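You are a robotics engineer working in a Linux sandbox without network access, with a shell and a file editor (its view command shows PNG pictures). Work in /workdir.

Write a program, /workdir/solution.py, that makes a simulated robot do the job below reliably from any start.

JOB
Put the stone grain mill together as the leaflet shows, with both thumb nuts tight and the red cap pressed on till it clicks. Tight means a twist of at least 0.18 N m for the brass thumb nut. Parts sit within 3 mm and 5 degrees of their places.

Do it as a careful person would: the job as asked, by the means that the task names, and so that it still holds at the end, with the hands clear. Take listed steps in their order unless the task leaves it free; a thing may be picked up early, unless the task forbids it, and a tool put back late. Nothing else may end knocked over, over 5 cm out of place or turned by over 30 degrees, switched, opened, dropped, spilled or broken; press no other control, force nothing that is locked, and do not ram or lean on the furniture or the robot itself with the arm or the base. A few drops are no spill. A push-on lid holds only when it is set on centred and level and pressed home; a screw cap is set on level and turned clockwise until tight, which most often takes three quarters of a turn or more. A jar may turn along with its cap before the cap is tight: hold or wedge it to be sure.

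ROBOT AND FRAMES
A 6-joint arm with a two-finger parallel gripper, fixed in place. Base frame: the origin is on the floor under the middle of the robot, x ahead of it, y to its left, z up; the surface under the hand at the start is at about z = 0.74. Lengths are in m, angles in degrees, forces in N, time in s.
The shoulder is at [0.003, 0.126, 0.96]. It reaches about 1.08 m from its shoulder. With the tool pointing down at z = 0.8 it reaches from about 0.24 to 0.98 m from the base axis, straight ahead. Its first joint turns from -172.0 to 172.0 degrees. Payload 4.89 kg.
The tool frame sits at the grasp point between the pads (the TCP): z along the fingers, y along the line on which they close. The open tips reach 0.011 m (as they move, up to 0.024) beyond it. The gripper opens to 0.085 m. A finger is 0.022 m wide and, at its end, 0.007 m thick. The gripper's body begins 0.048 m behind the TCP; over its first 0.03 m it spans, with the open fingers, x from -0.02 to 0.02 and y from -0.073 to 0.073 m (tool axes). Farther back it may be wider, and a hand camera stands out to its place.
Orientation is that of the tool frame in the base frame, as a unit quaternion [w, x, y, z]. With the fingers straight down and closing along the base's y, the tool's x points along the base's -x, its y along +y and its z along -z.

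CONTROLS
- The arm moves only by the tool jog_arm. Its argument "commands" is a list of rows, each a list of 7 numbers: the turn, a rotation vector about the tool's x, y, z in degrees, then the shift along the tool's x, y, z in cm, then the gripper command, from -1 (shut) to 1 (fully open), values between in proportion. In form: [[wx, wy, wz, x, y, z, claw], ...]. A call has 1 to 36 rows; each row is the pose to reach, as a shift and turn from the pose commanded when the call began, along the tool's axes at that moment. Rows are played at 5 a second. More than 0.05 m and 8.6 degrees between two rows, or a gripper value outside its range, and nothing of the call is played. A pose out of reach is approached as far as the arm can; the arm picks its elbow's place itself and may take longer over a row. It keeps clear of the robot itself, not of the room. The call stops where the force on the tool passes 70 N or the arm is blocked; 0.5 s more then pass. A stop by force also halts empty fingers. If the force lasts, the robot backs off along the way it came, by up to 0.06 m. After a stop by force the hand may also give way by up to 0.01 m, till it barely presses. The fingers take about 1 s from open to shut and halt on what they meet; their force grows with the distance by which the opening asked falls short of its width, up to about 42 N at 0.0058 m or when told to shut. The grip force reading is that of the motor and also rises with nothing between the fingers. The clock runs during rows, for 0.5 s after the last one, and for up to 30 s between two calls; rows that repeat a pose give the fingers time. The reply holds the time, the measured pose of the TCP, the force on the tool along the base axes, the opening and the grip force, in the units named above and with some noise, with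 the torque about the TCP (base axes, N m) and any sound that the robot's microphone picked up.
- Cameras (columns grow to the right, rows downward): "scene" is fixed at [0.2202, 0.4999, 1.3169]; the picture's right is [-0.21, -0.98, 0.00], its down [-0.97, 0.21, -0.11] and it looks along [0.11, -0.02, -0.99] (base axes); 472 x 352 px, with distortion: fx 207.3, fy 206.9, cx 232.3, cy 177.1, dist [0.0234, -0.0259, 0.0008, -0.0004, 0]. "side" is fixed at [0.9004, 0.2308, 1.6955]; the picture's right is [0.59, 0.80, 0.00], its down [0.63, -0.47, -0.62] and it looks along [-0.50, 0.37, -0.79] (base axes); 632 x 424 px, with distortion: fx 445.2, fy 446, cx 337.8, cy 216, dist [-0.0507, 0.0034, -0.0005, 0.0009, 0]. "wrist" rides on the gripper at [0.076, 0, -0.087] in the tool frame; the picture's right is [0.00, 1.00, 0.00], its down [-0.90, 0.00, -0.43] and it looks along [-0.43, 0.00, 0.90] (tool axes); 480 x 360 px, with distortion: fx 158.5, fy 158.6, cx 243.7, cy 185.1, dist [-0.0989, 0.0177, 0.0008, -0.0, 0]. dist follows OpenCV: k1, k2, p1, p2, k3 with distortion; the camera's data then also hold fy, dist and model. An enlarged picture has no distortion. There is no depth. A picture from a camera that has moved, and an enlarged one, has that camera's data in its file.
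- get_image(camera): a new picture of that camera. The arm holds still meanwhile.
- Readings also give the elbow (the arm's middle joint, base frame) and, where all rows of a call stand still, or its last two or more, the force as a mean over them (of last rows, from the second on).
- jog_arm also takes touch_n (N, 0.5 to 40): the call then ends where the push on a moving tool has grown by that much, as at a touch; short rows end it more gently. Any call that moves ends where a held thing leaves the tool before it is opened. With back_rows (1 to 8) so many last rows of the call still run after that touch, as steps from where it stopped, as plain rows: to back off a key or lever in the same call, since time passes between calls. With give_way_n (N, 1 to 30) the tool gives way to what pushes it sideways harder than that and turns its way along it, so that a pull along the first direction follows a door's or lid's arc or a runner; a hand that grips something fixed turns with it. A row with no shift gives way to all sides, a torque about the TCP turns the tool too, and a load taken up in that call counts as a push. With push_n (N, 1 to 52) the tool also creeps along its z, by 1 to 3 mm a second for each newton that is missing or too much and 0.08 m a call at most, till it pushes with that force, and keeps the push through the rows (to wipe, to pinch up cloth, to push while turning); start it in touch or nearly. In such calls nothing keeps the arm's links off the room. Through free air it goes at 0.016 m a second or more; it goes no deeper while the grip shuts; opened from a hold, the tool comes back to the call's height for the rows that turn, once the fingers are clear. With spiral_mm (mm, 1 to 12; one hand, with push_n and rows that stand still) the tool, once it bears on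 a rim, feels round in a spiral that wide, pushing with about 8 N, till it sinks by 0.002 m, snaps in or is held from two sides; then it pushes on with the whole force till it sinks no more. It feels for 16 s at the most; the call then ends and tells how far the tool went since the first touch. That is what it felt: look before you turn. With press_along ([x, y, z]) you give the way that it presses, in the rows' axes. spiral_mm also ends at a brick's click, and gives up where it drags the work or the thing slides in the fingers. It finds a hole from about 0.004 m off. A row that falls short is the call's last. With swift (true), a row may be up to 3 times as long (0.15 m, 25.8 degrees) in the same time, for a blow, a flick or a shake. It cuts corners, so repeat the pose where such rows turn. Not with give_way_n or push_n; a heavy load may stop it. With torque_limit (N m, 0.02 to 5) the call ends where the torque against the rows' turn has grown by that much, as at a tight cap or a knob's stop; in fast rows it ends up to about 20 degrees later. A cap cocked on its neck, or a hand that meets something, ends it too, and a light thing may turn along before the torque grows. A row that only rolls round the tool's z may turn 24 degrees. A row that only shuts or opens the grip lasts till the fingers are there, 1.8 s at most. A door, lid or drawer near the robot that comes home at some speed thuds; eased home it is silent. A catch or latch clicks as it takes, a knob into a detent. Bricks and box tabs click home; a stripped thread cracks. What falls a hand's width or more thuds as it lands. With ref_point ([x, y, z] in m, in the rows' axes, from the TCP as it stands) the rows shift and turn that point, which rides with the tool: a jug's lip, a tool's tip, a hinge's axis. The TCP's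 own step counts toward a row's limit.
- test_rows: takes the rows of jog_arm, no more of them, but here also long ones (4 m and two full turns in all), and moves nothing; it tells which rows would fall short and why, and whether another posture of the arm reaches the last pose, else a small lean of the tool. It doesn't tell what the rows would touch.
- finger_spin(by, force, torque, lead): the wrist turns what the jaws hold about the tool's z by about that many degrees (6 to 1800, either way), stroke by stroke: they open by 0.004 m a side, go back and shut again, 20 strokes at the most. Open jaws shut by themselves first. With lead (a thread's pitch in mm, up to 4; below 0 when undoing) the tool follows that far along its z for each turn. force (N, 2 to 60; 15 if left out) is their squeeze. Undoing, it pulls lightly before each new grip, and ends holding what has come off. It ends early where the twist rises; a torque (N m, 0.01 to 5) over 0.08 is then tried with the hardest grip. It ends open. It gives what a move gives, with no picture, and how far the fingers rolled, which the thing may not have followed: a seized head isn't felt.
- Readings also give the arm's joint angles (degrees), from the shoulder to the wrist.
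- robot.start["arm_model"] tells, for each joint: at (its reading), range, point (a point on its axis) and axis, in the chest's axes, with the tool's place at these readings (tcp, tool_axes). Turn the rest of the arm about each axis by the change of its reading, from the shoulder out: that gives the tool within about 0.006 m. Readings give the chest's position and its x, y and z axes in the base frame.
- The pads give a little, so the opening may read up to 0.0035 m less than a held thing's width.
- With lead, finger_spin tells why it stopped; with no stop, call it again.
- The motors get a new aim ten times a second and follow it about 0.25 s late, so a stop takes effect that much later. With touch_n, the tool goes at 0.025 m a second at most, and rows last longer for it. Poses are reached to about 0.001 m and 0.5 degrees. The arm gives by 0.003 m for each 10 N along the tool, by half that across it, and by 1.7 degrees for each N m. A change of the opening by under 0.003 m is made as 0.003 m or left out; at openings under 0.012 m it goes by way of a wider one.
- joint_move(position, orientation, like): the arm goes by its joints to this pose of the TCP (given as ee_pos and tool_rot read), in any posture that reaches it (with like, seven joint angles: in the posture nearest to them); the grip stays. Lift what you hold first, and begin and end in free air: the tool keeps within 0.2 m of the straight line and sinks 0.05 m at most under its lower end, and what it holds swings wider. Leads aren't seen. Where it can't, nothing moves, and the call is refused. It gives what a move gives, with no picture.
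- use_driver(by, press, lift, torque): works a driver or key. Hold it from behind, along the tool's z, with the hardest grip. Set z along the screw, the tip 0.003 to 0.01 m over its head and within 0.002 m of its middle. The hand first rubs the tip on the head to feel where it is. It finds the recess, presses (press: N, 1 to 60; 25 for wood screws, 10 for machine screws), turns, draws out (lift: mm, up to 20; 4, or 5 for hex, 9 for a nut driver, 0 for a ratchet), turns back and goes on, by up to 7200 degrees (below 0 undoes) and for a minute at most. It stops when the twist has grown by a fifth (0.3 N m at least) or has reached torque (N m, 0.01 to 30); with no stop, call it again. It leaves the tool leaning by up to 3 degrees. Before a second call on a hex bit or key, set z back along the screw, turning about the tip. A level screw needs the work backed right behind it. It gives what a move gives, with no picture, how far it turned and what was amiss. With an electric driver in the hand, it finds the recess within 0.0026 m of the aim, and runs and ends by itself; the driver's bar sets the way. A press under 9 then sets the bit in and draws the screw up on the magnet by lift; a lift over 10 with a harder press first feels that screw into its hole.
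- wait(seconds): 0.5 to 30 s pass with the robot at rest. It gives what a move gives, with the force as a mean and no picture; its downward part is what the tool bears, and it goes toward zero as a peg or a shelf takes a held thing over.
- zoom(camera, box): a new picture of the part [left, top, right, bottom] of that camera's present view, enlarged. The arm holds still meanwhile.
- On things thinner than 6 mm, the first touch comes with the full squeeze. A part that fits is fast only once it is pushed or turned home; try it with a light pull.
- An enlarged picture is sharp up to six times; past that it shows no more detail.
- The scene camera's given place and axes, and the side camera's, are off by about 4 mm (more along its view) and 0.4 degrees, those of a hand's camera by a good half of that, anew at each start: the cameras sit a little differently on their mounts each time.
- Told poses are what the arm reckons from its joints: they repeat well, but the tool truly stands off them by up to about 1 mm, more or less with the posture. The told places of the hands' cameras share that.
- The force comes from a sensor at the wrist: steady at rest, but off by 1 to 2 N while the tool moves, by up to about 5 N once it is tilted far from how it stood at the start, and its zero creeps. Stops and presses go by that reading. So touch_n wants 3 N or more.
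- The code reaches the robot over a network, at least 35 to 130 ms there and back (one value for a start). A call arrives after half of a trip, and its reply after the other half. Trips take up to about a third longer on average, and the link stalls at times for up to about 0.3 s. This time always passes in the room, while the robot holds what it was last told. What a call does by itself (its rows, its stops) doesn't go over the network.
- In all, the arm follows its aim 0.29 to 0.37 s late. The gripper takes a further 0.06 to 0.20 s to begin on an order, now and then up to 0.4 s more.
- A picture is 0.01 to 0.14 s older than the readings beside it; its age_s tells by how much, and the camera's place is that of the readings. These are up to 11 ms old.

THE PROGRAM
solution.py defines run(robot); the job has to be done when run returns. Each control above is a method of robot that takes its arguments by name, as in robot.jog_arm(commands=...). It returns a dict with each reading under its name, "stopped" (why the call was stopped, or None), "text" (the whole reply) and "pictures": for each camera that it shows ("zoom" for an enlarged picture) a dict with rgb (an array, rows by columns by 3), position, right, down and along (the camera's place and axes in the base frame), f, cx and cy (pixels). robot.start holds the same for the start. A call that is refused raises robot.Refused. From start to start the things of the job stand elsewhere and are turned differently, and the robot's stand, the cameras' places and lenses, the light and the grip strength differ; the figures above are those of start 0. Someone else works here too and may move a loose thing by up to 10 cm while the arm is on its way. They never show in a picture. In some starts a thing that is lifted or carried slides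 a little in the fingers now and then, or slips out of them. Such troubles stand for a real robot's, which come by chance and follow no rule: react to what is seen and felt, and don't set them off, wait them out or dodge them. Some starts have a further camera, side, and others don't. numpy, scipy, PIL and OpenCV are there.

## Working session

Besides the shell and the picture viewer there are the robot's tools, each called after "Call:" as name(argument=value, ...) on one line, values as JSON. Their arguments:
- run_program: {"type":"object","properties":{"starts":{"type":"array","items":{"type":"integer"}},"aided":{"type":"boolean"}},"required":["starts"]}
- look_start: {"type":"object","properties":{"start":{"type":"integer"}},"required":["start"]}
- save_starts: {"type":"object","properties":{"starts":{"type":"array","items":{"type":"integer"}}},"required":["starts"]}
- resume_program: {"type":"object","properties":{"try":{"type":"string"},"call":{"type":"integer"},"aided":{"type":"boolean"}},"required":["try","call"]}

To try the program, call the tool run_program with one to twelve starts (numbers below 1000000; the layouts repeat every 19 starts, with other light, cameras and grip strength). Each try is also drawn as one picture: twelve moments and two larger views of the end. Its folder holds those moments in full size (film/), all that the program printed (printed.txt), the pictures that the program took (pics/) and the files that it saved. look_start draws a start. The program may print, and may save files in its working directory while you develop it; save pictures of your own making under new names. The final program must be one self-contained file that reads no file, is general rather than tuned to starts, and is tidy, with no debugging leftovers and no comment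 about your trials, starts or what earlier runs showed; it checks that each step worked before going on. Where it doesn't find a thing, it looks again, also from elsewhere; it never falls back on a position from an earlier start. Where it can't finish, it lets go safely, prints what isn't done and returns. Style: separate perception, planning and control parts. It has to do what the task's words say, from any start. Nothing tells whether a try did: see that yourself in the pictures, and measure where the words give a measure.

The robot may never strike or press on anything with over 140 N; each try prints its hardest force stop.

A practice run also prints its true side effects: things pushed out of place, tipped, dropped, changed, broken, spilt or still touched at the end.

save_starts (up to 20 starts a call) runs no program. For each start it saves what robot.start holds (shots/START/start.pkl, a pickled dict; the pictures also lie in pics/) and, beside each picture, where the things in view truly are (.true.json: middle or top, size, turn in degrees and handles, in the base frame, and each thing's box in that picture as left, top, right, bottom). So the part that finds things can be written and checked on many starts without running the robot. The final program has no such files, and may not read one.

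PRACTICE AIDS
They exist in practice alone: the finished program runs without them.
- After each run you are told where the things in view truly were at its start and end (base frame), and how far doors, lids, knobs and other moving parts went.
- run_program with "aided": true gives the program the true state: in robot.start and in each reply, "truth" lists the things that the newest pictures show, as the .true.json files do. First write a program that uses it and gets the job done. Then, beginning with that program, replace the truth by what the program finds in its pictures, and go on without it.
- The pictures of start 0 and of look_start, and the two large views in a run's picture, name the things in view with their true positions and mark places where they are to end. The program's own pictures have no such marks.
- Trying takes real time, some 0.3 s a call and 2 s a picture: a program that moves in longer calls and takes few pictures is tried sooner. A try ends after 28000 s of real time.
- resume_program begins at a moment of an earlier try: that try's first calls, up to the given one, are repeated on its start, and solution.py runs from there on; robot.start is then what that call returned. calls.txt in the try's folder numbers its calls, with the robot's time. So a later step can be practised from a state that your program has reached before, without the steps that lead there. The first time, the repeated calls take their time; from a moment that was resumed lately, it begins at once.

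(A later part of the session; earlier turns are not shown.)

```bash
cd /workdir; cat src/g_planner.py
```

```text
# ======================================================================================
# Planning: the leaflet's steps, and how to hold each part and get it to its place
# ======================================================================================

class Step(namedtuple("Step", "model x y z entry guide drop", defaults=(STAND, 0))):
    """One step of the leaflet, in mm in the stand's frame: the part and its place, the height at which it first
    meets the mill, the part that guides it there, and how far above its place it has to be let go."""

    @property
    def place(self):
        return shift(self.x * MM, self.y * MM, self.z * MM)

    @property
    def focus(self):
        """The middle of what has to be seen to line the part up."""
        heights = {DRAWER: 40, BUSH: PLATE, BED: PLATE, SPINDLE: 73, CASING: PLATE, HOPPER: 119, BRIDGE: POST_TOP}
        return np.array([self.x, -70 if self.model is DRAWER else 0, heights.get(self.model, self.entry - 10)]) * MM

    @property
    def radius(self):
        return {DRAWER: 60, BUSH: 40, BED: 60, CASING: 70, HOPPER: 65, BRIDGE: 85}.get(self.model, 25) * MM

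    @property
    def way_out(self):
        return np.array([0.0, -1.0, 0.0]) if self.model is DRAWER else UP

    def way_left(self, local):
        """How far a part, at a pose in the stand's frame, still has to go along its way in."""
        return (local - self.place)[:3, 3] @ self.way_out

    def takes(self, local):
        """Whether a part is in its place, or so far along its way in that it can be pushed or screwed home."""
        miss = min((step_between(self.place, pose) for pose in self.model.turned(local, 2)),
                   key=lambda step: norm(step[3:]))
        most = {DRAWER: 80, NUT: 12, CAP: 7}.get(self.model, 0) * MM
        left = np.clip(miss[:3] @ self.way_out, 0, most)
        # A part that isn't home yet may hang a little; one on the spindle is turned as the spindle is.
        play = 1 + 2 * (left > 5 * MM)
        turned = norm(miss[3:5] if self.guide is SPINDLE else miss[3:])
        return norm(miss[:3] - left * self.way_out) < 3 * MM * play and turned < 5 * DEGREE * play


SPINDLE_TOP = 222
STEPS = (
    Step(DRAWER, 0, -25, 8, PLATE),
    Step(BUSH, 0, 0, 48, PLATE),
    Step(BED, 0, 0, 62, 74),
    Step(SPINDLE, 0, 0, 54, 82, BUSH),
    Step(RING, 0, 0, 74, SPINDLE_TOP, SPINDLE, 9.5),
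    Step(RUNNER, 0, 0, 83, SPINDLE_TOP, SPINDLE),
    Step(CASING, 0, 0, 62, SPINDLE_TOP),
    Step(HOPPER, 0, 0, 114, SPINDLE_TOP, CASING),
    *[Step(SLEEVE, x, 0, 122, POST_TOP) for x in POSTS],
    Step(BRIDGE, 0, 0, 172, SPINDLE_TOP),
    *[Step(NUT, x, 0, 184, POST_TOP, STAND, 7.5) for x in POSTS],
    Step(CRANK, 0, 0, 184, SPINDLE_TOP, SPINDLE),
    Step(CAP, 0, 0, 213.5, SPINDLE_TOP, SPINDLE, 2),
)
# How far from home the flour catcher is let go, and how far out its front is level with the stand's.
DRAWER_LET_GO, DRAWER_MOUTH = 37 * MM, 88.2 * MM
DRAWER_CORNER = np.array([34, 43.2, 0]) * MM


def drawer_entry(home):
    """Poses that bring the flour catcher's front into its narrow opening: one lower corner goes in first,
    is laid on the floor and then against the wall, and the rest is swung in after it."""
    stages = ((-2.5, -6, 2.5, 4.5, 4), (-2.5, 3, 2.5, 4.5, 4), (-2.5, 3, -0.8, 4.5, 4), (-2.5, 4.2, -0.8, 0, 4),
              (1.8, 4.2, -0.5, 0, 4), (1.8, 4.2, -0.5, 0, 0), (0, 10, 0.8, 0, 0), (0, 7, 0.8, 0, 0))
    return [home @ shift(x * MM, y * MM - DRAWER_MOUTH, z * MM) @
            about(DRAWER_CORNER, turn("z", yaw) @ turn("x", pitch)) for x, y, z, pitch, yaw in stages]


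class Hold:
    """Where the pads take a part, in mm in its frame: from above and closing along y, but turned by yaw and roll.

    Their corners may reach `depth` below the centre and, for a part that lies on its side, `aside` beside it.
    """

    def __init__(self, x, y, z, width, depth, yaw=0, roll=0, aside=None, cost=0.0):
        self.at = shift(x * MM, y * MM, z * MM) @ turn("z", yaw) @ turn("x", roll)
        self.width, self.depth, self.aside = width * MM, depth * MM, aside and aside * MM
        self.cost = cost + 0.3 * bool(aside)
        self.wide = min(self.width + 13 * MM, OPEN)
        self.loose = min(self.width + 9 * MM, OPEN)

    @property
    def leans(self):
        if self.aside:
            return 35, -35, 45, -45, 55, -55, 70, -70, 85, -85
        return 0, 8, -8, 16, -16, 25, -25, 32, -38, 40, 48

    def grips(self, lean):
        """The two tool poses, in the part's frame, that take it with a lean about the line of closing."""
        sin, cos = abs(np.sin(lean * DEGREE)), np.cos(lean * DEGREE)
        across = np.linspace(-1, 1, 45) * PAD_HALF_WIDTH
        inset = (self.depth - sin * (PAD_HALF_WIDTH - across)) / cos
        if self.aside:
            inset = np.minimum(inset, (self.aside - cos * (PAD_HALF_WIDTH + across)) / sin)
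        best = np.argmax(np.minimum(inset, PAD_HALF_WIDTH - np.abs(across)) - 0.01 * np.abs(across))
        anchor = shift(np.sign(lean) * across[best], 0, inset[best] - tip_reach(self.width))
        return [self.at @ turn("z", yaw) @ turn("y", 180 + lean) @ anchor for yaw in (0, 180)]

    def centred(self, pose, tool):
        """The pose that a part takes as the fingers close on it."""
        return shift(*-carry(inv(tool) @ pose, self.at[:3, 3])[1] * tool[:3, 1]) @ pose


def small_holds(z, width, depth, aside, depth_reversed):
    """Holds across a small round part: for when it stands, lies on its side, or stands on its head."""
    return [Hold(0, 0, z + 0.5, width, depth), Hold(0, 0, z, width, depth, aside=aside),
            Hold(0, 0, z, width, depth_reversed, roll=180, aside=aside)]


def by_ends(length, rolls=(90,)):
    """Holds on the two ends of a round part that lies on its side where it can't be taken across."""
    return [Hold(0, 0, length / 2, length, 5, roll=roll, cost=0.9) for roll in rolls]


HOLDS = {
    STAND: [Hold(x, 0, 108, 17.8, 12, yaw) for x in POSTS for yaw in (0, 90)],
    DRAWER: [Hold(0, -31, 24, 67.4, 14, yaw=90), Hold(0, 41.5, 29, 3.4, 7, cost=0.6),
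             *[Hold(x, 0, 29, 3.4, 7, yaw=90, cost=0.6) for x in (32, -32)]],
    BUSH: small_holds(20, 28, 5, 12, 4.5) + by_ends(26),
    BED: [Hold(0, 0, 12, 59.6, 6.5), *[Hold(0, 0, 12, 71.6, 6.5, yaw, cost=0.1) for yaw in (90, 55, 125)]],
    SPINDLE: [Hold(0, 0, 145, 9.8, 14),
              *[Hold(0, 0, z, 9.8, 14, aside=4, cost=abs(z - 110) / 100) for z in (110, 145, 75, 45)]],
    RING: [Hold(0, 0, 6.2, 24.8, 4.8), Hold(0, 0, 5.5, 24.8, 4, aside=11), *by_ends(9)],
    RUNNER: [Hold(0, 0, 26, 28.8, 6.5, yaw) for yaw in (0, 45, 90, 135)],
    CASING: [Hold(0, 44.75, 50, 10, 8), Hold(0, 44.75, 50, 10, 8, aside=30)],
    HOPPER: [Hold(0, 49, 47, 3, 6), Hold(0, 49, 47, 3, 6, aside=30)],
    SLEEVE: [Hold(0, 0, 41, 17.8, 9), Hold(0, 0, 38, 17.8, 10, aside=7.4), *by_ends(50)],
    BRIDGE: [Hold(0, 0, 7, 28, 5), Hold(45, 0, 7, 28, 5, cost=0.6)],
    NUT: small_holds(9.5, 27.6, 5, 12, 4) + by_ends(15),
    CRANK: [Hold(24, 0, 24, 15.8, 5), Hold(89, 0, 50, 25.2, 14, yaw=90, aside=11),
            *[Hold(x, 0, 24, 6, depth, roll=roll, cost=cost)
              for x, depth, cost in ((55, 8, 0.1), (35, 8, 0.05), (55, 2, 0.7)) for roll in (90, -90)],
            Hold(24, 0, 24, 15.8, 2.8, cost=0.5), *by_ends(28, (90, -90))],
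    CAP: small_holds(7.5, 23.8, 5, 10, 5) + by_ends(15),
}


@lru_cache(maxsize=None)
def grips_for(model):
    """(cost, hold, tool pose in the part's frame) for all the ways to take a part, the handiest first."""
    options = []
    for hold in HOLDS[model]:
        sides = (0,) if model.period < 360 and not hold.at[:2, 3].any() else (0, 0.3 * (model is DRAWER))
        options += [(hold.cost + side + max(lean / 100, -lean / 50), hold, grip)
                    for lean in hold.leans for side, grip in zip(sides, hold.grips(lean))
                    if model.body.distance(carry(grip, hand_probes(hold.loose)[0])).min() >= 0]
    return sorted(options, key=lambda option: option[0])


# The poses in which a part may be let go, the moves from there that lead back out into free air,
# the things that the part has to keep off on that way, and the holds that mustn't be used.
Seat = namedtuple("Seat", "poses way avoid barred", defaults=((),))
# A tool pose, its cost, and the loose parts that stand in its way.
Reach = namedtuple("Reach", "cost tool blockers")
# How a part gets to a seat: its pose as the hold sees it, and the tool poses in which it is taken and let go.
Transfer = namedtuple("Transfer", "cost hold pose take give blockers")
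OUT_OF_REACH = Reach(np.inf, None, [])


def upwards(height):
    return [shift(z=z) for z in spaced(0, height, 25 * MM)]


class Planner:
    """Chooses grips and places that the arm can reach and that keep clear of the scene."""

    # How high the hand waits over a part that it is to take, and a part over the mouth of its seat.
    HOVER, STANDOFF = 50 * MM, 18 * MM

    def __init__(self, kinematics, scene, arm):
        self.kinematics, self.scene, self.arm = kinematics, scene, arm
        # The poses through which the stand has yet to be slid.
        self.stand_way = []

    def seat(self, step):
        """The seat for a step; if its guide isn't the stand, right on the axis of the guide's top."""
        place, guide = self.scene.stand.pose @ step.place, self.scene.fitted(step.guide)
        if guide.model is not STAND:
            top = carry(guide.pose, guide.model.height * UP)
            place = shift(*top[:2], place[2, 3]) @ turn("z", heading(place))
        if guide.model is SPINDLE:
            place = place @ turn("z", (heading(guide.pose) - heading(place) + 45) % 90 - 45)
        avoid = self.scene.standing(self.scene.board, *self.scene.mill)
        if step.model is DRAWER:
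            inside = place @ shift(0, -DRAWER_LET_GO, 0.8 * MM)
            way = [inside, *drawer_entry(place)[::2][::-1], inside @ shift(0, -58 * MM, self.HOVER)]
            return Seat([inside], [pose @ inv(inside) for pose in way], avoid)
        rise = (step.entry - step.z - step.drop) * MM + self.STANDOFF
        return Seat(step.model.turned(place @ shift(z=step.drop * MM)), upwards(rise), avoid)

    def _best(self, tools, way, checks):
        """The best of some tool poses. Each check names points on the tool, their margins and things to keep off."""
        tools = np.array([tool for tool in tools if abs(tool[2, 1]) < 0.3 and tool[2, 2] < -0.5])
        if not len(tools):
            return OUT_OF_REACH
        poses = np.array([move @ tools for move in way]).swapaxes(0, 1)
        joints = self.kinematics.solve(poses.reshape(-1, 4, 4)).reshape(len(tools), len(way), 6)
        costs = self.kinematics.strain(joints.reshape(-1, 6)).reshape(len(tools), -1).max(axis=1)
        costs += 0.1 * angle_between(tools[:, :3, 0], self.arm.pose[:3, 0]).clip(0, 45) / 45
        costs += 2 * np.abs(tools[:, 2, 1])
        best = OUT_OF_REACH
        for index in np.argsort(costs + 1e-4 * np.abs(joints[:, 0, 5])):
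            cost, blockers = costs[index], []
            if not cost < best.cost - 0.01:
                break
            links = self.kinematics.chain(joints[index])[1], LINK_RADIUS, self.scene.standing()
            for points, margins, things in [*checks, links]:
                if cost < best.cost - 0.01:
                    points = points if points.ndim == 3 else carry(poses[index], points)
                    gaps = gaps_to(things, points, margins).min(axis=0)
                    blockers += [thing for thing, gap in zip(things, gaps) if gap < 0 and thing not in blockers]
                    cost += 0.3 * np.sum((1 - gaps / AMPLE).clip(0, 1.2) ** 2) + 2 * np.sum(gaps < 0)
                if any(thing.bearer or thing not in self.scene.parts for thing in blockers):
                    cost = np.inf
            if cost < best.cost - 0.01:
                best = Reach(cost, tools[index], blockers)
        return best

    def taking(self, thing, hold, grip):
        others = self.scene.standing(thing)
        return self._best([pose @ grip for pose in thing.model.turned(thing.pose)], upwards(self.HOVER),
                          [(*hand_probes(hold.width), others), (*hand_probes(hold.wide), others)])

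    def giving(self, thing, hold, grip, seat):
        others = self.scene.standing(thing)
        part = carry(inv(grip), thing.model.body.skin(6 * MM)), 2 * MM, [t for t in seat.avoid if t is not thing]
        return self._best([pose @ grip for pose in seat.poses], seat.way,
                          [(*hand_probes(hold.width), others), (*hand_probes(hold.loose), others), part])

    def delivery(self, held, hold, seat):
        """The tool pose that brings a held part, as it now sits, into a seat; None if there is none."""
        reach = self.giving(held, hold, inv(held.local), seat)
        return None if reach.blockers else reach.tool

    def transfer(self, thing, seat):
        """The best way to take a thing so that it can be put in the seat; None if there is none."""
        best, least = None, np.inf
        for penalty, hold, grip in grips_for(thing.model):
            if penalty < least and hold not in seat.barred:
                take = self.taking(thing, hold, grip)
                give = self.giving(thing, hold, grip, seat) if penalty + take.cost < least else OUT_OF_REACH
                if penalty + take.cost + give.cost < least:
                    least = penalty + take.cost + give.cost
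                    best = Transfer(least, hold, take.tool @ inv(grip), take.tool, give.tool,
                                    take.blockers + give.blockers)
        return best

    def pushing(self, step):
        """The tool pose in which the shut fingertips rest against the knob of the flour catcher when it is home."""
        knob = self.scene.stand.pose @ step.place @ shift(0, -62 * MM, 18.5 * MM)
        tools = [knob @ grip for grip in Hold(0, -11, 0, 0, 5, yaw=90).grips(0)]
        start = shift(*-(step.way_left(self.scene.drawer.local) + 6 * MM) * knob[:3, 1])
        others = self.scene.standing(self.scene.drawer)
        return self._best(tools, [SAME, start, shift(z=self.HOVER) @ start], [(*hand_probes(0), others)]).tool

    def over(self, pose, hold, part=None, room=25 * MM):
        """The upright tool pose in which the fingers take a hold on a round part; None if out of reach."""
        tools = [shift(*pose[:3, 3]) @ turn("z", yaw) @ hold.grips(0)[0] for yaw in range(0, 360, 10)]
        return self._best(tools, upwards(room), [(*hand_probes(hold.wide), self.scene.standing(part))]).tool

    def stand_suits(self, pose):
        """Whether, with the stand in that pose, the flour catcher can be slid in and both nuts can be turned."""
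        stand, here = self.scene.stand, self.scene.stand.pose
        stand.put(pose)
        seat = self.seat(STEPS[0])
        drawer = (self.giving(self.scene.drawer, hold, grip, seat).tool for _, hold, grip in grips_for(DRAWER)[:6])
        nuts = (self.over(pose @ step.place, HOLDS[NUT][0], room=50 * MM) for step in STEPS if step.model is NUT)
        suits = any(tool is not None for tool in drawer) and all(tool is not None for tool in nuts)
        stand.put(here)
        return suits

    def _stand_fits(self, way):
        """Whether the stand, on a way, stays on the board and keeps off what can't be moved."""
        scene, board = self.scene, inv(self.scene.board.pose)
        bounds = np.maximum(np.abs(board @ scene.stand.pose)[:2, 3] + MM, BOARD.body.high[:2] - 70 * MM)
        fixed = scene.standing(scene.board, scene.stand, *scene.parts)
        return ((np.abs(board @ way[-1])[:2, 3] < bounds).all()
                and gaps_to(fixed, carry(np.array(way), STAND.body.skin(15 * MM)), 3 * MM).min() >= 0)

    def _stand_seat(self, way):
        """The seat for sliding the stand along a way, if possible by the post that has farther to go, as the stand
        may turn between the fingers; None if it can't be slid there."""
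        stand = self.scene.stand
        holds = sorted(HOLDS[STAND], key=lambda hold: norm(((way[-1] - stand.pose) @ hold.at)[:3, 3]))
        moves, avoid = [pose @ inv(way[-1]) for pose in way[::-1]], self.scene.standing(self.scene.board, stand)
        seats = [Seat(way[-1:], moves, avoid, barred) for barred in (holds[:2], holds[2:])]
        return next((seat for seat in seats if self.transfer(stand, seat)), None)

    def stand_stage(self):
        """The seat for the next stage of the stand's way to the nearest pose that suits it well; or None."""
        here, counts = self.scene.stand.pose, (-10, -7, -5, -3, -2, -1, 0, 1, 2, 3, 5, 7, 10)
        for x, y, yaw in sorted(grid(counts, counts, counts), key=norm):
            goal = here @ shift(14 * MM * x, 14 * MM * y) @ turn("z", 7 * yaw)
            way = straight(here, goal, 15 * MM, 7.5)
            if len(way) > 1 and self._stand_fits(way) and all(map(self.stand_suits, way[-2:])):
                seat = self._stand_seat(way[:3])
                if seat:
                    self.stand_way = way
                    return seat
        return None

    def _in_the_way(self, thing):
        """What a waiting part has to keep off: the other things, and the ways of the stand and the flour catcher."""
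        things = self.scene.standing(self.scene.board, thing) + [Thing(STAND, pose) for pose in self.stand_way]
        if self.scene.drawer.bearer is not self.scene.stand and thing.model is not DRAWER:
            things.append(Thing(CORRIDOR, [self.scene.stand.pose, *self.stand_way][-1]))
        return things

    def free_spots(self, thing):
        """Other places on the board where a part may wait: roomy, not far from it and easy to reach."""
        radius, avoid = thing.model.body.radius, self._in_the_way(thing)
        inside = BOARD.body.high[:2] - 0.6 * radius - 10 * MM
        places = grid(*[spaced(-half, half, 0.02) for half in inside], [0])
        spots = carry(self.scene.board.pose, places)
        room = np.min([body.distance(spots + 10 * MM * UP, 0.2, pose)
                       for body, pose in solids_of(other for other in avoid if other is not self.scene.table)], axis=0)
        # The table ends just beyond the near edge of the board.
        room = np.minimum(room, places[:, 1] + BOARD.body.high[1] + 15 * MM)
        away = norm(spots - thing.middle, axis=1)
        merit = np.minimum(room - radius, 0.05) - 0.03 * away - 0.05 * (away < 0.1)
        merit -= 0.15 * np.abs(norm((spots - self.kinematics.root)[:, :2], axis=1) - 0.58)
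        for _ in range(8):
            spot = spots[np.argmax(merit)]
            merit[norm(spots - spot, axis=1) < 0.05] = -np.inf
            yield spot

    def parkings(self, thing):
        """Seats in which a part may wait: upright ones first, then those in which it lies on its side."""
        model, holder, avoid = thing.model, self.scene.holder, self._in_the_way(thing)
        yaws = [turn("z", yaw) for yaw in range(0, 360, 15)]
        top_heavy = model in (SPINDLE, CRANK)
        if top_heavy and not holder.missing:
            hole = holder.pose @ shift(56.2 * MM * (model is CRANK), 0, 4 * MM)
            # The crank tips over in its hole unless its arm lies along the holder.
            poses = [hole @ yaw for yaw in yaws if model is SPINDLE or abs(yaw[0, 0]) > 0.8]
            yield Seat(poses, upwards(16 * MM + self.STANDOFF),
                       [other for other in avoid if other is not holder])
        upright = [] if top_heavy else [SAME]
        on_side = [pose for rest in model.rests if abs(rest[2, 2]) < 0.1 for pose in model.turned(rest, 90)]
        for rests in (upright, on_side):
            rests = [shift(*-carry(rest, model.body.middle) * [1, 1, 0]) @ rest for rest in rests]
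            for spot in self.free_spots(thing) if rests else ():
                yield Seat([shift(*spot) @ yaw @ rest for yaw in yaws for rest in rests], upwards(25 * MM), avoid)

    def detour(self, thing, goal=None, depth=2):
        """A part and a waiting place for it: the first move that gets a thing out of the way or, if a goal is given,
        to where it can be taken on to that goal. None if there is none."""
        parkings, blockers = list(self.parkings(thing)), []
        for parking in parkings:
            if not goal and norm((parking.poses[0] - thing.pose)[:3, 3]) < 10 * MM:
                continue
            there = self.transfer(thing, parking)
            blockers += there.blockers if there else []
            if not there or there.blockers:
                continue
            if not goal:
                return thing, parking
            lies = parking.poses[0][2, 2] < 0.5
            goals = [goal, parkings[0]] if lies else [goal]
            singles = [parking._replace(poses=[pose]) for pose in parking.poses]
            for seat in singles if lies or thing.model.period else [parking]:
                there = self.transfer(thing, seat)
                if there and not there.blockers and self._leads_on(thing, seat.poses[0], goals):
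                    return thing, seat
        return self.detour(blockers[0], None, depth - 1) if blockers and depth else None

    def _leads_on(self, thing, pose, goals):
        here, thing.local = thing.local, pose
        onward = [self.transfer(thing, goal) for goal in goals]
        thing.local = here
        return any(transfer and (transfer.cost < 3 or transfer.blockers) for transfer in onward)

    def way_clear(self, held):
        """The two shifts that get a held part off what it is in or over: out of the stand's opening, and up."""
        scene, skin, stand = self.scene, held.skin, self.scene.stand.pose
        x, y, z = components(inv(stand), skin) / MM
        inside = y[(np.abs(x) < 36) & (y < 19) & (z < 46)].max(initial=-np.inf) + 74
        if held.model is DRAWER and inside > 0:
            return -inside * MM * stand[:3, 1], self.HOVER * UP
        points = np.vstack([thing.skin for thing in scene.mill])
        below = ((points > skin.min(axis=0)) & (points < skin.max(axis=0)))[:, :2].all(axis=1)
        top = points[below, 2].max(initial=scene.ground)
        return 0 * UP, max(top + self.STANDOFF - skin[:, 2].min(), self.HOVER) * UP


# ======================================================================================
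# Planning: routes through free air, and places to look from
# ======================================================================================

class Router:
    """Finds ways and viewpoints for the hand with what it holds."""

    FLIGHT = 90 * MM

    def __init__(self, kinematics, scene, arm):
        self.kinematics, self.scene, self.arm = kinematics, scene, arm

    @property
    def load(self):
        return [part for part in self.scene.parts if part.bearer is self.arm]

    def probes(self):
        """Points on the hand and its load, in the tool frame, and the margin that each has to keep."""
        points, margins = hand_probes(round(self.arm.width / MM) * MM)
        for part in self.load:
            skin = carry(part.local, part.model.body.skin(8 * MM))
            points, margins = np.vstack([points, skin]), np.r_[margins, np.full(len(skin), MM)]
        return points, margins

    def headroom(self, tool):
        """How high above the board the hand and its load are in a pose."""
        return carry(tool, self.probes()[0])[:, 2].min() - self.scene.ground

    def _gaps(self, poses):
        things, (points, margins) = self.scene.standing(), self.probes()
        links = self.kinematics.chain(self.kinematics.solve(poses))[1]
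        return np.minimum(gaps_to(things, carry(poses, points), margins), gaps_to(things, links, LINK_RADIUS))

    def has_room(self, opening):
        """Whether the empty fingers touch nothing as they go to an opening."""
        widths = [*np.round(spaced(self.arm.width, opening, 10 * MM)[1:-1], 2), opening]
        return all(gaps_to(self.scene.standing(), carry(self.arm.pose[None], points), margins).min() > 2 * MM
                   for points, margins in map(hand_probes, widths))

    def reachable(self, poses):
        return np.isfinite(self.kinematics.strain(self.kinematics.solve(poses)))

    def within_reach(self, offset):
        """As much of a shift from the tool's pose as the arm can make."""
        shares = np.linspace(1, 0, 11)
        reached = self.reachable([shift(*share * offset) @ self.arm.pose for share in shares])
        return offset * (shares[np.argmax(reached)] if reached.any() else 0.3)

    def _is_clear(self, rows, needed):
        """Whether rows keep their distance from everything and, from the first that is well in reach on, stay so."""
        reached = self.reachable(rows)
        if not (reached[np.argmax(reached):].all() and (self._gaps(np.array(rows)) > needed).all()):
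            return False
        between = [pose for pair in zip(rows, rows[1:]) for pose in straight(*pair, 9 * MM, 3)[:-1]]
        return not between or (self._gaps(np.array(between)) > needed).all()

    def _way_up(self, pose, level, needed):
        """Rows from a pose up to a level: straight up if that is clear and in reach, else slanted; or None."""
        rise, inwards = level - self.headroom(pose), unit((self.kinematics.root - pose[:3, 3]) * [1, 1, 0])
        if rise <= 0:
            return [pose]
        for aside in [0 * UP, *[carry(turn("z", yaw), 0.06 * inwards) for yaw in range(0, 360, 45)]]:
            tops = np.array([shift(*rise * UP + aside + pull * inwards) @ pose
                             for pull in sorted(spaced(-0.3, 0.3, 0.015), key=abs)])
            for top in tops[self.reachable(tops)][:1]:
                rows = [pose, *self.kinematics.sweep(pose, top)]
                if self._is_clear(rows, needed):
                    return rows
        return None

    def route(self, goal):
        """Rows that lead the tool clear of everything to above the goal, and rows that lead down to it; or None."""
        start = self.arm.pose
        ends = np.array([start, goal])
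        if np.isnan(self.kinematics.solve(ends)).any():
            return None
        near = norm((start - goal)[:2, 3]) < 0.12 and angle_between(start[:3, 0], goal[:3, 0]) < 30
        levels = [-1, max(map(self.headroom, ends))] * bool(near) + list(self.FLIGHT + 0.04 * np.arange(8))
        for clearance in (AMPLE, 4 * MM):
            needed = np.minimum(self._gaps(ends).min(axis=0), clearance) - 2 * MM
            for level in levels:
                up = self._way_up(start, level, needed)
                down = up and self._way_up(goal, level, needed)
                across = down and self.kinematics.sweep(up[-1], down[-1])
                if across and self._is_clear([up[-1], *across], needed.clip(0)):
                    return up[1:] + up[1:][-1:] + across, down[-2::-1]
        return None

    def over_spot(self, held, spots):
        """A tool pose in which a part hangs over one of some spots, however it sits in the fingers; or None."""
        tools = (shift(*spot + (held.model.body.radius + 30 * MM) * UP) @ turn("z", yaw) @ shift(*-held.middle) @
                 self.arm.pose for spot in spots for yaw in (0, 45, -45, 90, -90, 180))
        return next((tool for tool in tools if self._is_clear([tool], 5 * MM)), None)

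    def viewpoint(self, target, height, way, down):
        """A tool pose from whose camera the target lies along about that way, with `down` down in the picture."""
        outwards = unit((target - self.kinematics.root) * [1, 1, 0])
        height += max(self.probes()[0][:, 2].max() - 50 * MM, 0)
        for pull in (0, 0.15, 0.3, 0.5, 0.75, 1.1):
            z = unit(way + pull * outwards)
            y = unit(np.cross(down, z))
            for roll in (0, 20, -20, 45, -45, 90, -90):
                pose = np.eye(4)
                pose[:3, :3] = np.c_[np.cross(y, z), y, z]
                pose = pose @ turn("z", roll) @ turn("y", 9)
                pose[:3, 3] = target + z * height / z[2] - pose[:3, :3] @ CAMERA_IN_HAND
                if self._is_clear([pose], 5 * MM):
                    return pose
        return None

    def outlooks(self, tool, thing, focus, radius):
        """Up to two poses near a tool pose, turned like it and apart from each other, that show a thing's focus."""
        offsets = np.array([[reach * np.cos(angle), reach * np.sin(angle), rise] for rise in (0.005, 0.04, 0.09, 0.17)
                            for reach, count in ((0, 1), (0.025, 8), (0.055, 8), (0.095, 8), (0.15, 8))
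                            for angle in np.linspace(0, 2 * np.pi, count, endpoint=False)])
        poses = np.array([shift(*offset) @ tool for offset in offsets])
        usable = self.reachable(poses)
        if usable.any():
            usable[usable] = self._gaps(poses[usable]).min(axis=1) > 3 * MM
        points = carry(thing.pose, np.vstack([edge[0] for edge in thing.model.edges]))
        points = points[norm(points - focus, axis=1) < radius][::2]
        merit = np.full(len(poses), -np.inf)
        for index in np.flatnonzero(usable):
            eye, along = (poses[index] @ LENS)[:3, [3, 2]].T
            bodies = [(hand_body(self.arm.width), poses[index]), *self.scene.hiding(self.scene.holder),
                      *[(part.model.body, poses[index] @ part.local) for part in self.load]]
            hidden = np.any([body.hides(carry(inv(at), points), carry(inv(at), eye)) for body, at in bodies], axis=0)
            aside = angle_between(focus - eye, along)
            merit[index] = 1 - hidden.mean() - 1.5 * norm(offsets[index]) - max(aside - 36, 0) / 20
        best = np.argmax(merit)
        sight = unit(focus - carry(poses[best], CAMERA_IN_HAND))
        second = merit + 6 * np.minimum(norm(np.cross(offsets - offsets[best], sight), axis=1), 0.045)
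        return [poses[index] for index in dict.fromkeys((np.argmax(second), best)) if usable[index]]
```

```bash
cd /workdir; cat src/j_job.py
```

```text
# ======================================================================================
# Control: the job
# ======================================================================================

class Assembler(Worker):
    """Fits the parts to the mill."""

    NUT_PITCH = 1.25
    # The twists, in N m, that count as tight: the lower ones only after the fingers have slipped on the seated nut.
    NUT_TORQUES = 0.28, 0.25, 0.22, 0.2

    def __init__(self, robot):
        super().__init__(robot)
        # The part that is on the mill for each step, and the steps whose part has been pushed, screwed or pressed fast.
        self.placed, self.fast = {}, set()
        self.nut_torques = defaultdict(lambda: list(self.NUT_TORQUES))

    def shift_stand(self):
        """Slide the stand, a stage at a time, if the work on it can't be done where it is."""
        stand, planner = self.scene.stand, self.planner
        for _ in range(20):
            seat = not planner.stand_suits(stand.pose) and planner.stand_stage()
            if not seat:
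                break
            blockers = planner.transfer(stand, seat).blockers
            if blockers:
                self.move_aside(blockers[0])
            else:
                self.grasp(stand, seat)
                self.arm.glide(seat.poses[0] @ inv(stand.local), 4 * MM, touch_n=20)
                self.let_go().lose()
                self.find_missing()
        planner.stand_way = []

    def spares(self, step):
        """The loose parts that could serve for a step."""
        return [thing for thing in self.scene.loose if thing.model is step.model and not thing.missing]

    def fetch(self, step):
        """Pick up a part for the step, first moving what is in its way, or the part itself, to a waiting place."""
        planner = self.planner
        for _ in range(8):
            seat = planner.seat(step)
            options = [(planner.transfer(thing, seat), thing) for thing in self.spares(step)]
            if not options:
                raise Setback(f"the {step.model.name} isn't found")
            transfer, thing = min(options, key=lambda option: option[0].cost if option[0] else np.inf)
            if transfer and not transfer.blockers:
                self.set_fingers(OPEN)
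                self.line_up(step, transfer.give)
                return self.pick(thing, planner.seat(step))
            if transfer:
                self.move_aside(transfer.blockers[0])
            else:
                self.move_aside(thing, seat)
        raise Setback(f"no way is found to bring the {step.model.name} to its place")

    def confirm_stand(self, close):
        if not self.scene.confirm_stand(self.look(self.scene.stand.middle, 0.13), close):
            raise Setback("the mill isn't where it was")

    def line_up(self, step, tool):
        """Look at the step's place on the mill from close by, with the hand turned as it will be there."""
        guide, focus = self.scene.fitted(step.guide), carry(self.scene.stand.pose, step.focus)
        above = self.planner.seat(step).way[-1] @ tool
        close = self.look_closely(above, guide, focus, step.radius, (focus, step.radius))
        self.confirm_stand(close)
        if guide.model is not STAND:
            self.scene.refine_guide(guide, close)

    def enter_drawer(self, step, seat):
        """Bring the flour catcher into its opening, as far as the fingers can go along."""
        arm, drawer, tool = self.arm, self.held, self.tool_for(seat)
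        entry = [pose @ inv(drawer.local) for pose in drawer_entry(self.scene.stand.pose @ step.place)]
        self.travel(seat.way[-1] @ tool)
        if arm.glide(entry[0], touch_n=5):
            arm.trim(entry[0], carry(drawer.local, DRAWER_CORNER))
            arm.follow([row for pair in zip(entry, entry[1:]) for row in straight(*pair, 2 * MM, 2) + [pair[1]] * 2])
            for _ in range(3):
                if arm.glide(tool, 3 * MM, touch_n=4):
                    break
        if norm((tool - arm.pose)[:3, 3]) > 20 * MM:
            raise Setback("the flour catcher doesn't go in")

    def place(self, step):
        """Bring the held part to the mill and leave it there. One that slips out over its place may yet be in it."""
        part, seat = self.held, self.planner.seat(step)
        self.arm.clicked = False
        try:
            self.approach(seat)
            if step.model is DRAWER:
                self.enter_drawer(step, seat)
            else:
                self.lower(seat)
            if step.model is CAP and self.press(15):
                self.fast.add(step)
        except Dropped:
            if norm((part.pose - seat.poses[0])[:2, 3]) > (45 * MM if step.model is DRAWER else 10 * MM):
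                raise
        self.placed[step] = self.let_go(self.scene.stand)
        left = {DRAWER: step.way_left(part.local), NUT: step.drop * MM}.get(step.model, 0)
        part.local = shift(*left * step.way_out) @ step.place @ turn("z", heading(part.local))
        self.rise((step.entry + 10) * MM)

    def inspect(self, step):
        """Look at the step's part on the mill, and give its pose. One that sits amiss counts as loose again."""
        scene, part = self.scene, self.placed[step]
        radius = part.model.body.radius + 15 * MM
        views = self.look_closely(self.arm.pose, part, part.middle, 2 * radius, (part.middle, radius))
        for last_look in (False, True):
            views += self.look_around(part.middle, (-90, 0, 90), 0.27, radius) if last_look else []
            self.confirm_stand(views)
            find = scene.find_fitted(part, views, step.way_out, step.way_left(part.local))
            local = inv(scene.stand.pose) @ find.pose
            if find.plainness > (0.42 if step.model is DRAWER else 0.53 - 0.05 * last_look) and step.takes(local):
                part.local = shift(*(step.way_left(local) - step.way_left(part.local)) * step.way_out) @ part.local
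                return find.pose
        if step not in self.fast:
            self.placed.pop(step).lose()
        raise Setback(f"the {part.model.name} isn't seen in its place")

    def push_drawer(self, step, _):
        """Push the flour catcher home with the shut fingertips."""
        arm, drawer, home = self.arm, self.scene.drawer, self.planner.pushing(step)
        if home is None:
            raise Setback("the knob of the flour catcher can't be reached")
        way, out = self.scene.stand.pose[:3, 1], step.way_left(drawer.local) + 6 * MM
        self.set_fingers(0)
        self.travel(shift(*40 * MM * UP - out * way) @ home)
        if arm.slide(-40 * MM * UP, touch_n=4):
            arm.slide(out * way, 2 * MM, touch_n=3)
            drawer.local = step.place @ shift(y=(arm.pose - home)[:3, 3] @ way)
            self.fast.add(step)
            arm.slide(-6 * MM * way)
        self.rise()

    def spin_nut(self, step, pose):
        """Spin a nut that sits on its post down, for a while or till it is tight."""
        arm, hold, nut, torques = self.arm, HOLDS[NUT][0], self.placed[step], self.nut_torques[step]
        tool = self.planner.over(pose, hold, nut)
        if tool is None:
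            raise Setback("the thumb nut can't be reached from above")
        self.set_fingers(hold.wide)
        self.travel(shift(z=20 * MM) @ tool)
        arm.trim(shift(z=20 * MM) @ tool, 0 * UP)
        if not arm.glide(tool, touch_n=3):
            raise Setback("the fingers met something on their way to the thumb nut")
        stop = arm.spin(by=1800, force=25, lead=self.NUT_PITCH, torque=torques[0])
        if "torque asked" in (stop or ""):
            self.fast.add(step)
        elif step.way_left(nut.local) < MM and len(torques) > 1:
            torques.pop(0)
        self.rise()

    def press(self, force):
        """Press straight down with a force, unless there has been a click already; whether there has been one."""
        if not self.arm.clicked:
            self.arm.slide(-(4 + 0.4 * force) * MM * UP, MM, touch_n=force)
            self.arm.slide(0.3 * MM * (self.arm.force[2] - 2) * UP)
        return self.arm.clicked

    def press_cap(self, step, pose):
        """Press the cap on with the shut fingertips."""
        tool = self.planner.over(pose, Hold(0, 0, 15, 0, 0), self.placed[step])
        if tool is None:
            raise Setback("the red cap can't be reached from above")
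        self.set_fingers(0)
        self.travel(shift(z=20 * MM) @ tool)
        self.arm.glide(tool, 2 * MM, touch_n=3)
        if not (self.press(20) or self.press(36)):
            raise Setback("the red cap doesn't click")
        self.fast.add(step)
        self.rise()

    def do(self, step):
        """Carry out one step of the leaflet, or what is left of it after a setback."""
        if self.held and (self.held.model is not step.model or self.held.tumbled or self.setbacks_in_hand > 1):
            self.put_away()
        self.find_missing()
        for part in self.spares(step):
            if step.takes(inv(self.scene.stand.pose) @ part.pose):
                part.put(part.pose, self.scene.stand)
                self.placed[step] = part
        if self.held:
            self.line_up(step, self.tool_for(self.planner.seat(step)))
        elif step not in self.placed:
            if not self.placed:
                self.shift_stand()
            self.fetch(step)
        if self.held:
            self.place(step)
        finish = {DRAWER: self.push_drawer, NUT: self.spin_nut, CAP: self.press_cap}.get(step.model)
        for _ in range(8):
            pose = self.inspect(step)
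            if not finish or step in self.fast and step.way_left(self.placed[step].local) < 2 * MM:
                return
            finish(step, pose)
        raise Setback(f"the {step.model.name} doesn't go home")

    def withdraw(self):
        """Put down whatever is still held, and draw the hand back."""
        if self.held:
            self.put_away()
        self.rise(0.3)

    def assemble(self):
        steps = list(STEPS)
        try:
            self.persist(self.survey)
            while steps:
                self.persist(self.do, steps[0])
                steps.pop(0)
        except Setback as setback:
            print(f"Not done: {', '.join(step.model.name for step in steps)}; {setback}.")
        try:
            self.persist(self.withdraw)
        except Setback as setback:
            print(f"Not done: drawing the hand back; {setback}.")


def run(robot):
    Assembler(robot).assemble()
```

```bash
cd /workdir; grep "TRUE" runs/048_start224/log.txt | tail -20; ls runs/048_start224; cat runs/048_start224/printed.txt | tail; echo; grep -n "TRUE spindle\|TRUE crank\|TRUE hand\|Trying\|setback" runs/048_start222/log.txt | tail -30; cat dev/log.py
```

```text
  TRUE flat-sided bed stone [ 1.  0. 72.] foot 62 yaw 0.0 tilt 0 | stand [0.38, 0.62, 0.851] 0.0
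  TRUE steel spindle [  0.   0. 138.] foot 54 yaw 1.0 tilt 0 | stand [0.38, 0.62, 0.851] 0.0
  TRUE white spacer ring [ 0.  0. 78.] foot 74 yaw 15.0 tilt 0 | stand [0.38, 0.62, 0.851] 0.0
  TRUE round runner stone [ 0. -1. 99.] foot 83 yaw 0.0 tilt 0 | stand [0.38, 0.62, 0.851] 0.0
  TRUE beech casing [ 1.  0. 91.] foot 62 yaw 4.0 tilt 0 | stand [0.38, 0.62, 0.851] 0.0
  TRUE copper hopper [  0.   0. 140.] foot 114 yaw 21.0 tilt 0 | stand [0.38, 0.62, 0.851] 0.0
  TRUE black sleeve [ 69.   0. 147.] foot 122 yaw 105.0 tilt 0 | stand [0.38, 0.62, 0.851] 0.0
  TRUE black sleeve [-68.   0. 147.] foot 122 yaw -1.0 tilt 180 | stand [0.38, 0.62, 0.851] 0.0
  TRUE dark bridge bar [  1.   0. 178.] foot 172 yaw 180.0 tilt 0 | stand [0.38, 0.62, 0.851] 0.0
  TRUE brass thumb nut [ 68.   0. 199.] foot 191 yaw 138.0 tilt 0 | stand [0.38, 0.62, 0.851] 0.0
  TRUE brass thumb nut [ 68.   0. 195.] foot 187 yaw 89.0 tilt 0 | stand [0.38, 0.62, 0.851] 0.0
  TRUE brass thumb nut [ 68.   0. 192.] foot 184 yaw -86.0 tilt 0 | stand [0.38, 0.62, 0.851] 0.0
  TRUE brass thumb nut [ 68.   0. 191.] foot 184 yaw 117.0 tilt 0 | stand [0.38, 0.62, 0.851] 0.0
  TRUE brass thumb nut [ 68.   0. 191.] foot 184 yaw 117.0 tilt 0 | stand [0.38, 0.62, 0.851] 0.0
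  TRUE brass thumb nut [-68.   0. 199.] foot 191 yaw -93.0 tilt 0 | stand [0.38, 0.62, 0.851] 0.0
  TRUE brass thumb nut [-68.   0. 195.] foot 188 yaw -134.0 tilt 0 | stand [0.38, 0.62, 0.851] 0.0
  TRUE brass thumb nut [-68.   0. 192.] foot 184 yaw 45.0 tilt 0 | stand [0.38, 0.62, 0.851] 0.0
  TRUE brass thumb nut [-68.   0. 191.] foot 184 yaw -118.0 tilt 0 | stand [0.38, 0.62, 0.851] 0.0
  TRUE black crank [ 46.  -1. 217.] foot 180 yaw 0.0 tilt 2 | stand [0.38, 0.62, 0.851] 0.0
  TRUE red spindle cap [  2.   0. 221.] foot 213 yaw -143.0 tilt 1 | stand [0.38, 0.62, 0.851] 0.0
calls.txt
dbg.pkl
film
film.png
log.txt
pics
printed.txt
solution.py
!!! SETBACK the fingers missed the bronze bush #175
!!! FORCED DROP casing [188.91  26.01  49.8 ]
!!! SETBACK forced #392
!!! SETBACK the part has slipped out of the fingers #494
!!! FORCED DROP sleeve [  26.09 -202.06  129.74]
!!! SETBACK forced #523
!!! SETBACK the part has slipped out of the fingers #663
!!! FORCED DROP red cap [ -28.74 -224.07  130.91]
!!! SETBACK forced #886
END real 2702 s, cpu 372, sim 2369 s, calls 934

38:Trying again: forced.
85:Trying again: forced.
123:Trying again: forced.
137:Trying again: there is no room to take the spindle.
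146:Trying again: there is no room to take the spindle.
154:Trying again: no way is found to move the spindle.
168:Trying again: there is no room to take the spindle.
198:Trying again: there is no room to take the spindle.
461:Trying again: forced.
520:Trying again: forced.


# ---------------------------------------------------------------- dev logging
import pickle, time, traceback, re
np.set_printoptions(precision=2, suppress=True, linewidth=200)
import builtins,sys
LOGF=open('log.txt','w')
def print(*a,**k):
    k.pop('file',None); builtins.print(*a,file=LOGF,flush=True,**k)
    if a and str(a[0]).startswith(('!!!','END','Not done','Traceback')): builtins.print(*a)
W=None; TRUTH={}; NPIC=[0]; OV=[]
TN={'beech mill stand':STAND,'bronze bush':BUSH,'flat-sided bed stone':BED,'steel spindle':SPINDLE,'white spacer ring':RING,'round runner stone':RUNNER,'beech casing':CASING,'copper hopper':HOPPER,'dark bridge bar':BRIDGE,'black crank':CRANK,'flour catcher':DRAWER,'black sleeve':SLEEVE,'brass thumb nut':NUT,'red spindle cap':CAP}
def fmt(P): return f"{P[:3,3]*1e3} yaw {heading(P):.1f} tilt {angle_between(P[:3,2],UP):.1f}"
def stepf(a,b): return step_between(a,b)*[1e3,1e3,1e3,57.3,57.3,57.3]
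class Spy:
    def __init__(s,r): s.r=r; s.start=r.start; s.Refused=r.Refused; s.n=0
    def __getattr__(s,k):
        f=getattr(s.r,k)
        def g(**a):
            o=f(**a); s.n+=1
            if k=='zoom': NPIC[0]=s.n; TRUTH['last']=o.get('truth',[])
            extra={x:y for x,y in a.items() if x!='commands'}
            snd=re.findall(r'heard[^\n]*',o['text'])
            if snd or k not in('zoom',) and (k!='jog_arm' or 'push_n' in a or o.get('stopped')):
                st=o.get('stopped'); st='touch' if st and 'as much as was asked' in st else st
                hp=(inv(W.scene.stand.pose)@shift(*o['ee_pos'])@shift(*W.arm.pose[:3,:3]@W.held.local[:3,3]))[:3,3]*1e3 if W.held and k!='zoom' else ''
                print(f"    #{s.n} {k[:6]} {list(extra.values())} {st} at{hp} F={np.array(o.get('mean force',o.get('ft_force')))} T={np.array(o.get('ft_torque'))} w={o.get('grip_width',0)*1e3:.1f} {snd or ''}")
                if k=='finger_spin': print('      tool z',(o['ee_pos'][2]-W.scene.ground)*1e3,[l for l in o['text'].split('\n') if 'roll' in l])
            if k=='jog_arm' and not o.get('stopped'):
                r=a['commands'][-1]; e=stepf(W.arm.aim@nudge(np.r_[np.array(r[3:6])/100,np.array(r[:3])*DEGREE]),shift(*o['ee_pos'])@nudge(np.r_[0,0,0,Rotation.from_quat(np.roll(o['tool_rot'],-1)).as_rotvec()]))
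                if np.abs(e).max()>3 and 'push_n' not in a: print('  SHORT',s.n,len(a['commands']),e,o['text'].replace('\n',' | ')[:900])
            return o
        return g
_examine=examine
QUIET=[0];REV=[0]
def examine(model,pose,views,spreads,*a,**k):
    f=_examine(model,pose,views,spreads,*a,**k)
    if QUIET[0]==1 and REV[0] and (f.shown>.4 and f.score<.6 or model is STAND): print(f"    review {model.name} e{f.edges:.2f} p{f.paint:.2f} s{f.shown:.2f}")
    if not QUIET[0]:
        print(f"    see {model.name} #{NPIC[0]} e{f.edges:.2f} p{f.paint:.2f} s{f.shown:.2f} d{stepf(pose@shift(*model.body.middle),f.pose@shift(*model.body.middle))}") if model not in Scene.LOOKALIKES or a[:1] else 0
        OV.append((NPIC[0],model.name,f.pose,pose,[v.n for v in views]))
    return f
_improve=improve
def improve(find,views,*a,**k):
    QUIET[0]+=1; f=_improve(find,views,*a,**k); QUIET[0]-=1
    if not QUIET[0] and f is not find:
        m=shift(*f.model.body.middle); print(f"    improved {f.model.name} e{f.edges:.2f} p{f.paint:.2f} s{f.shown:.2f} d{stepf(find.pose@m,f.pose@m)}"); OV.append((NPIC[0],f.model.name,f.pose,find.pose,[v.n for v in views]))
    return f
VIEWS={}
def wrap(cls,name,quiet=False,after=None,say=True):
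    f=getattr(cls,name)
    def g(self,*a,**k):
        if say: print(f"{name} {[getattr(getattr(x,'model',None),'name','') for x in a if hasattr(x,'model')]} #{W.arm.robot.n} t={W.arm.reading['t']:.0f}")
        QUIET[0]+=quiet; REV[0]=name=='review'
        try: r=f(self,*a,**k)
        finally: QUIET[0]-=quiet; REV[0]=0
        if after: after(self,r,*a)
        return r
    setattr(cls,name,g)
_rg=Worker.regroup
def rg(w): print('!!! SETBACK',w.setback,f'#{w.arm.robot.n}'); _rg(w)
Worker.regroup=rg
def a_look(w,v,*a):
    v.n=NPIC[0]; VIEWS[v.n]=(v.told,v.lens,cv2.imencode('.jpg',v.rgb.astype('u1'),[1,97])[1],w.arm.pose,w.arm.width)
def a_survey(w,r): print('  cam',stepf(SAME,w.scene.camera.correction),'stand',fmt(w.scene.stand.pose),'missing',[t.model.name for t in w.scene.missing])
def a_pick(w,r,t,s): print('  held',t.model.name,'hold',HOLDS[t.model].index(w.hold),'w %.1f'%(w.arm.width*1e3),'lean %.0f'%np.degrees(np.arcsin(w.arm.pose[2,0])),'F',w.arm.force)
def a_lower(w,r,st): print('  LOWER',w.held.model.name,'gap %.1f'%((w.held.pose-st.poses[0])[2,3]*1e3),'in stand',fmt(inv(w.scene.stand.pose)@w.held.pose),'F',w.arm.force)
def a_align(a,r,tool,p):
    if W.held: print('  trim err',(carry(a.pose,p)-carry(tool,p))*1e3,stepf(tool,a.pose)[3:])
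def a_inspect(w,r,st):
    L=inv(w.scene.stand.pose)@r; m=min((stepf(st.place,p) for p in st.model.turned(L,2)),key=lambda s:norm(s[3:])); print('  INSPECT',st.model.name,m)
    T=TRUTH['last']; S=[t for t in T if 'stand' in t['name']]
    for t in T if S else []:
        d=carry(inv(shift(*S[0]['centre'][:2],S[0]['foot_top_z'][0])@turn('z',S[0]['yaw'])),np.array(t['centre']))*1e3
        if TN.get(t['name']) is st.model and norm(np.array(t['centre'])-carry(r,st.model.body.middle))<.03: print('  TRUE',t['name'],d.round(1),'foot',round((t['foot_top_z'][0]-S[0]['foot_top_z'][0])*1e3),'yaw',t['yaw']-S[0]['yaw'],'tilt',t['tilt'],'| stand',S[0]['centre'],S[0]['yaw'])
def a_review(sc,r,*a):
    if not r: print('  review missing',[t.model.name for t in sc.missing])
_mh=Worker.measure_held
def mh(w):
    l=w.held.local; r=_mh(w); T=[t for t in TRUTH['last'] if TN.get(t['name']) is w.held.model and norm(t['centre']-w.held.middle)<.03]; P=w.grip.pinch
    print('    in hand','SLID'*r,'d',stepf(P,w.held.local@inv(l)@P),*[f"true-believed {(w.arm.pose@P)[:3,:3].T@(t['centre']-w.held.middle)*1e3} tilt {t['tilt']}/{angle_between(w.held.pose[:3,2],UP):.1f}" for t in T]); return r
Worker.measure_held=mh
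wrap(Worker,'look',after=a_look,say=False); wrap(Worker,'survey',True,a_survey); _fm=Worker.find_missing
def fm(w):
    M=w.scene.missing
    if M:
        STATES[w.arm.robot.n]=snap(w); t0=time.process_time()
        print('find_missing',[t.model.name for t in M],f'#{w.arm.robot.n}'); QUIET[0]+=1; REV[0]=0
        try: _fm(w)
        finally: QUIET[0]-=1
        for t in M:
            print('  ',t.model.name,'STILL MISSING' if t.missing else 'found '+fmt(shift(z=-w.scene.ground)@t.pose@shift(*t.model.body.middle)),'cpu %.0f'%(time.process_time()-t0),[(x['centre'],x['tilt']) for x in TRUTH['last'] if TN.get(x['name']) is t.model])
            if not t.missing: OV.append((NPIC[0],t.model.name,t.pose,t.pose,sorted(VIEWS)[-3:]))
Worker.find_missing=fm
wrap(Worker,'pick',after=a_pick); wrap(Worker,'set_down'); wrap(Worker,'put_away'); wrap(Worker,'abandon'); wrap(Assembler,'inspect',after=a_inspect); wrap(Assembler,'place'); wrap(Assembler,'spin_nut'); wrap(Assembler,'press_cap'); wrap(Assembler,'push_drawer'); wrap(Assembler,'shift_stand'); wrap(Scene,'review',True,a_review,False)
wrap(Worker,'lower',after=a_lower,say=False); wrap(Arm,'trim',after=a_align,say=False); wrap(Assembler,'do')
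_init=Worker.__init__
def init(self,robot):
    global W
    W=self; _init(self,robot)
Worker.__init__=init
STATES={}
def snap(w):
    sc=w.scene; ths=(*sc.fixtures,sc.stand,sc.holder,*sc.parts)
    return dict(things=[(t.local,'stand' if t.bearer is sc.stand else 'arm' if t.bearer else None,t.missing,t.tumbled) for t in ths],reading={k:v for k,v in w.arm.reading.items() if k not in('pictures','truth')},aim=w.arm.aim,opening=w.arm.opening,
        placed={STEPS.index(k):sc.parts.index(v) for k,v in w.placed.items()},fast=[STEPS.index(k) for k in w.fast],grip=(w.grip.pinch,w.grip.seen,w.grip.edges) if w.held else None,hold=HOLDS[w.held.model].index(w.hold) if w.held else None,cam=(sc.camera.correction,sc.camera.board_colour))
for nm in ('do','place','pick','inspect'):
    def mk(f):
        def g(self,*a,**k):
            STATES[self.arm.robot.n]=snap(self); return f(self,*a,**k)
        return g
    setattr(Assembler,nm,mk(getattr(Assembler,nm)))
_run=run
def run(robot):
    t0=time.time()
    try: _run(Spy(robot))
    except Exception: print(traceback.format_exc(limit=-3))
    print('END real %.0f s, cpu %.0f, sim %.0f s, calls %d'%(time.time()-t0,time.process_time(),W.arm.reading['t'],W.arm.robot.n))
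    pickle.dump(dict(views=VIEWS,ov=OV,states={**STATES,'end':snap(W)},start=W.arm.robot.start,cam=(W.scene.camera.correction,W.scene.camera.board_colour)),open('dbg.pkl','wb'))
```

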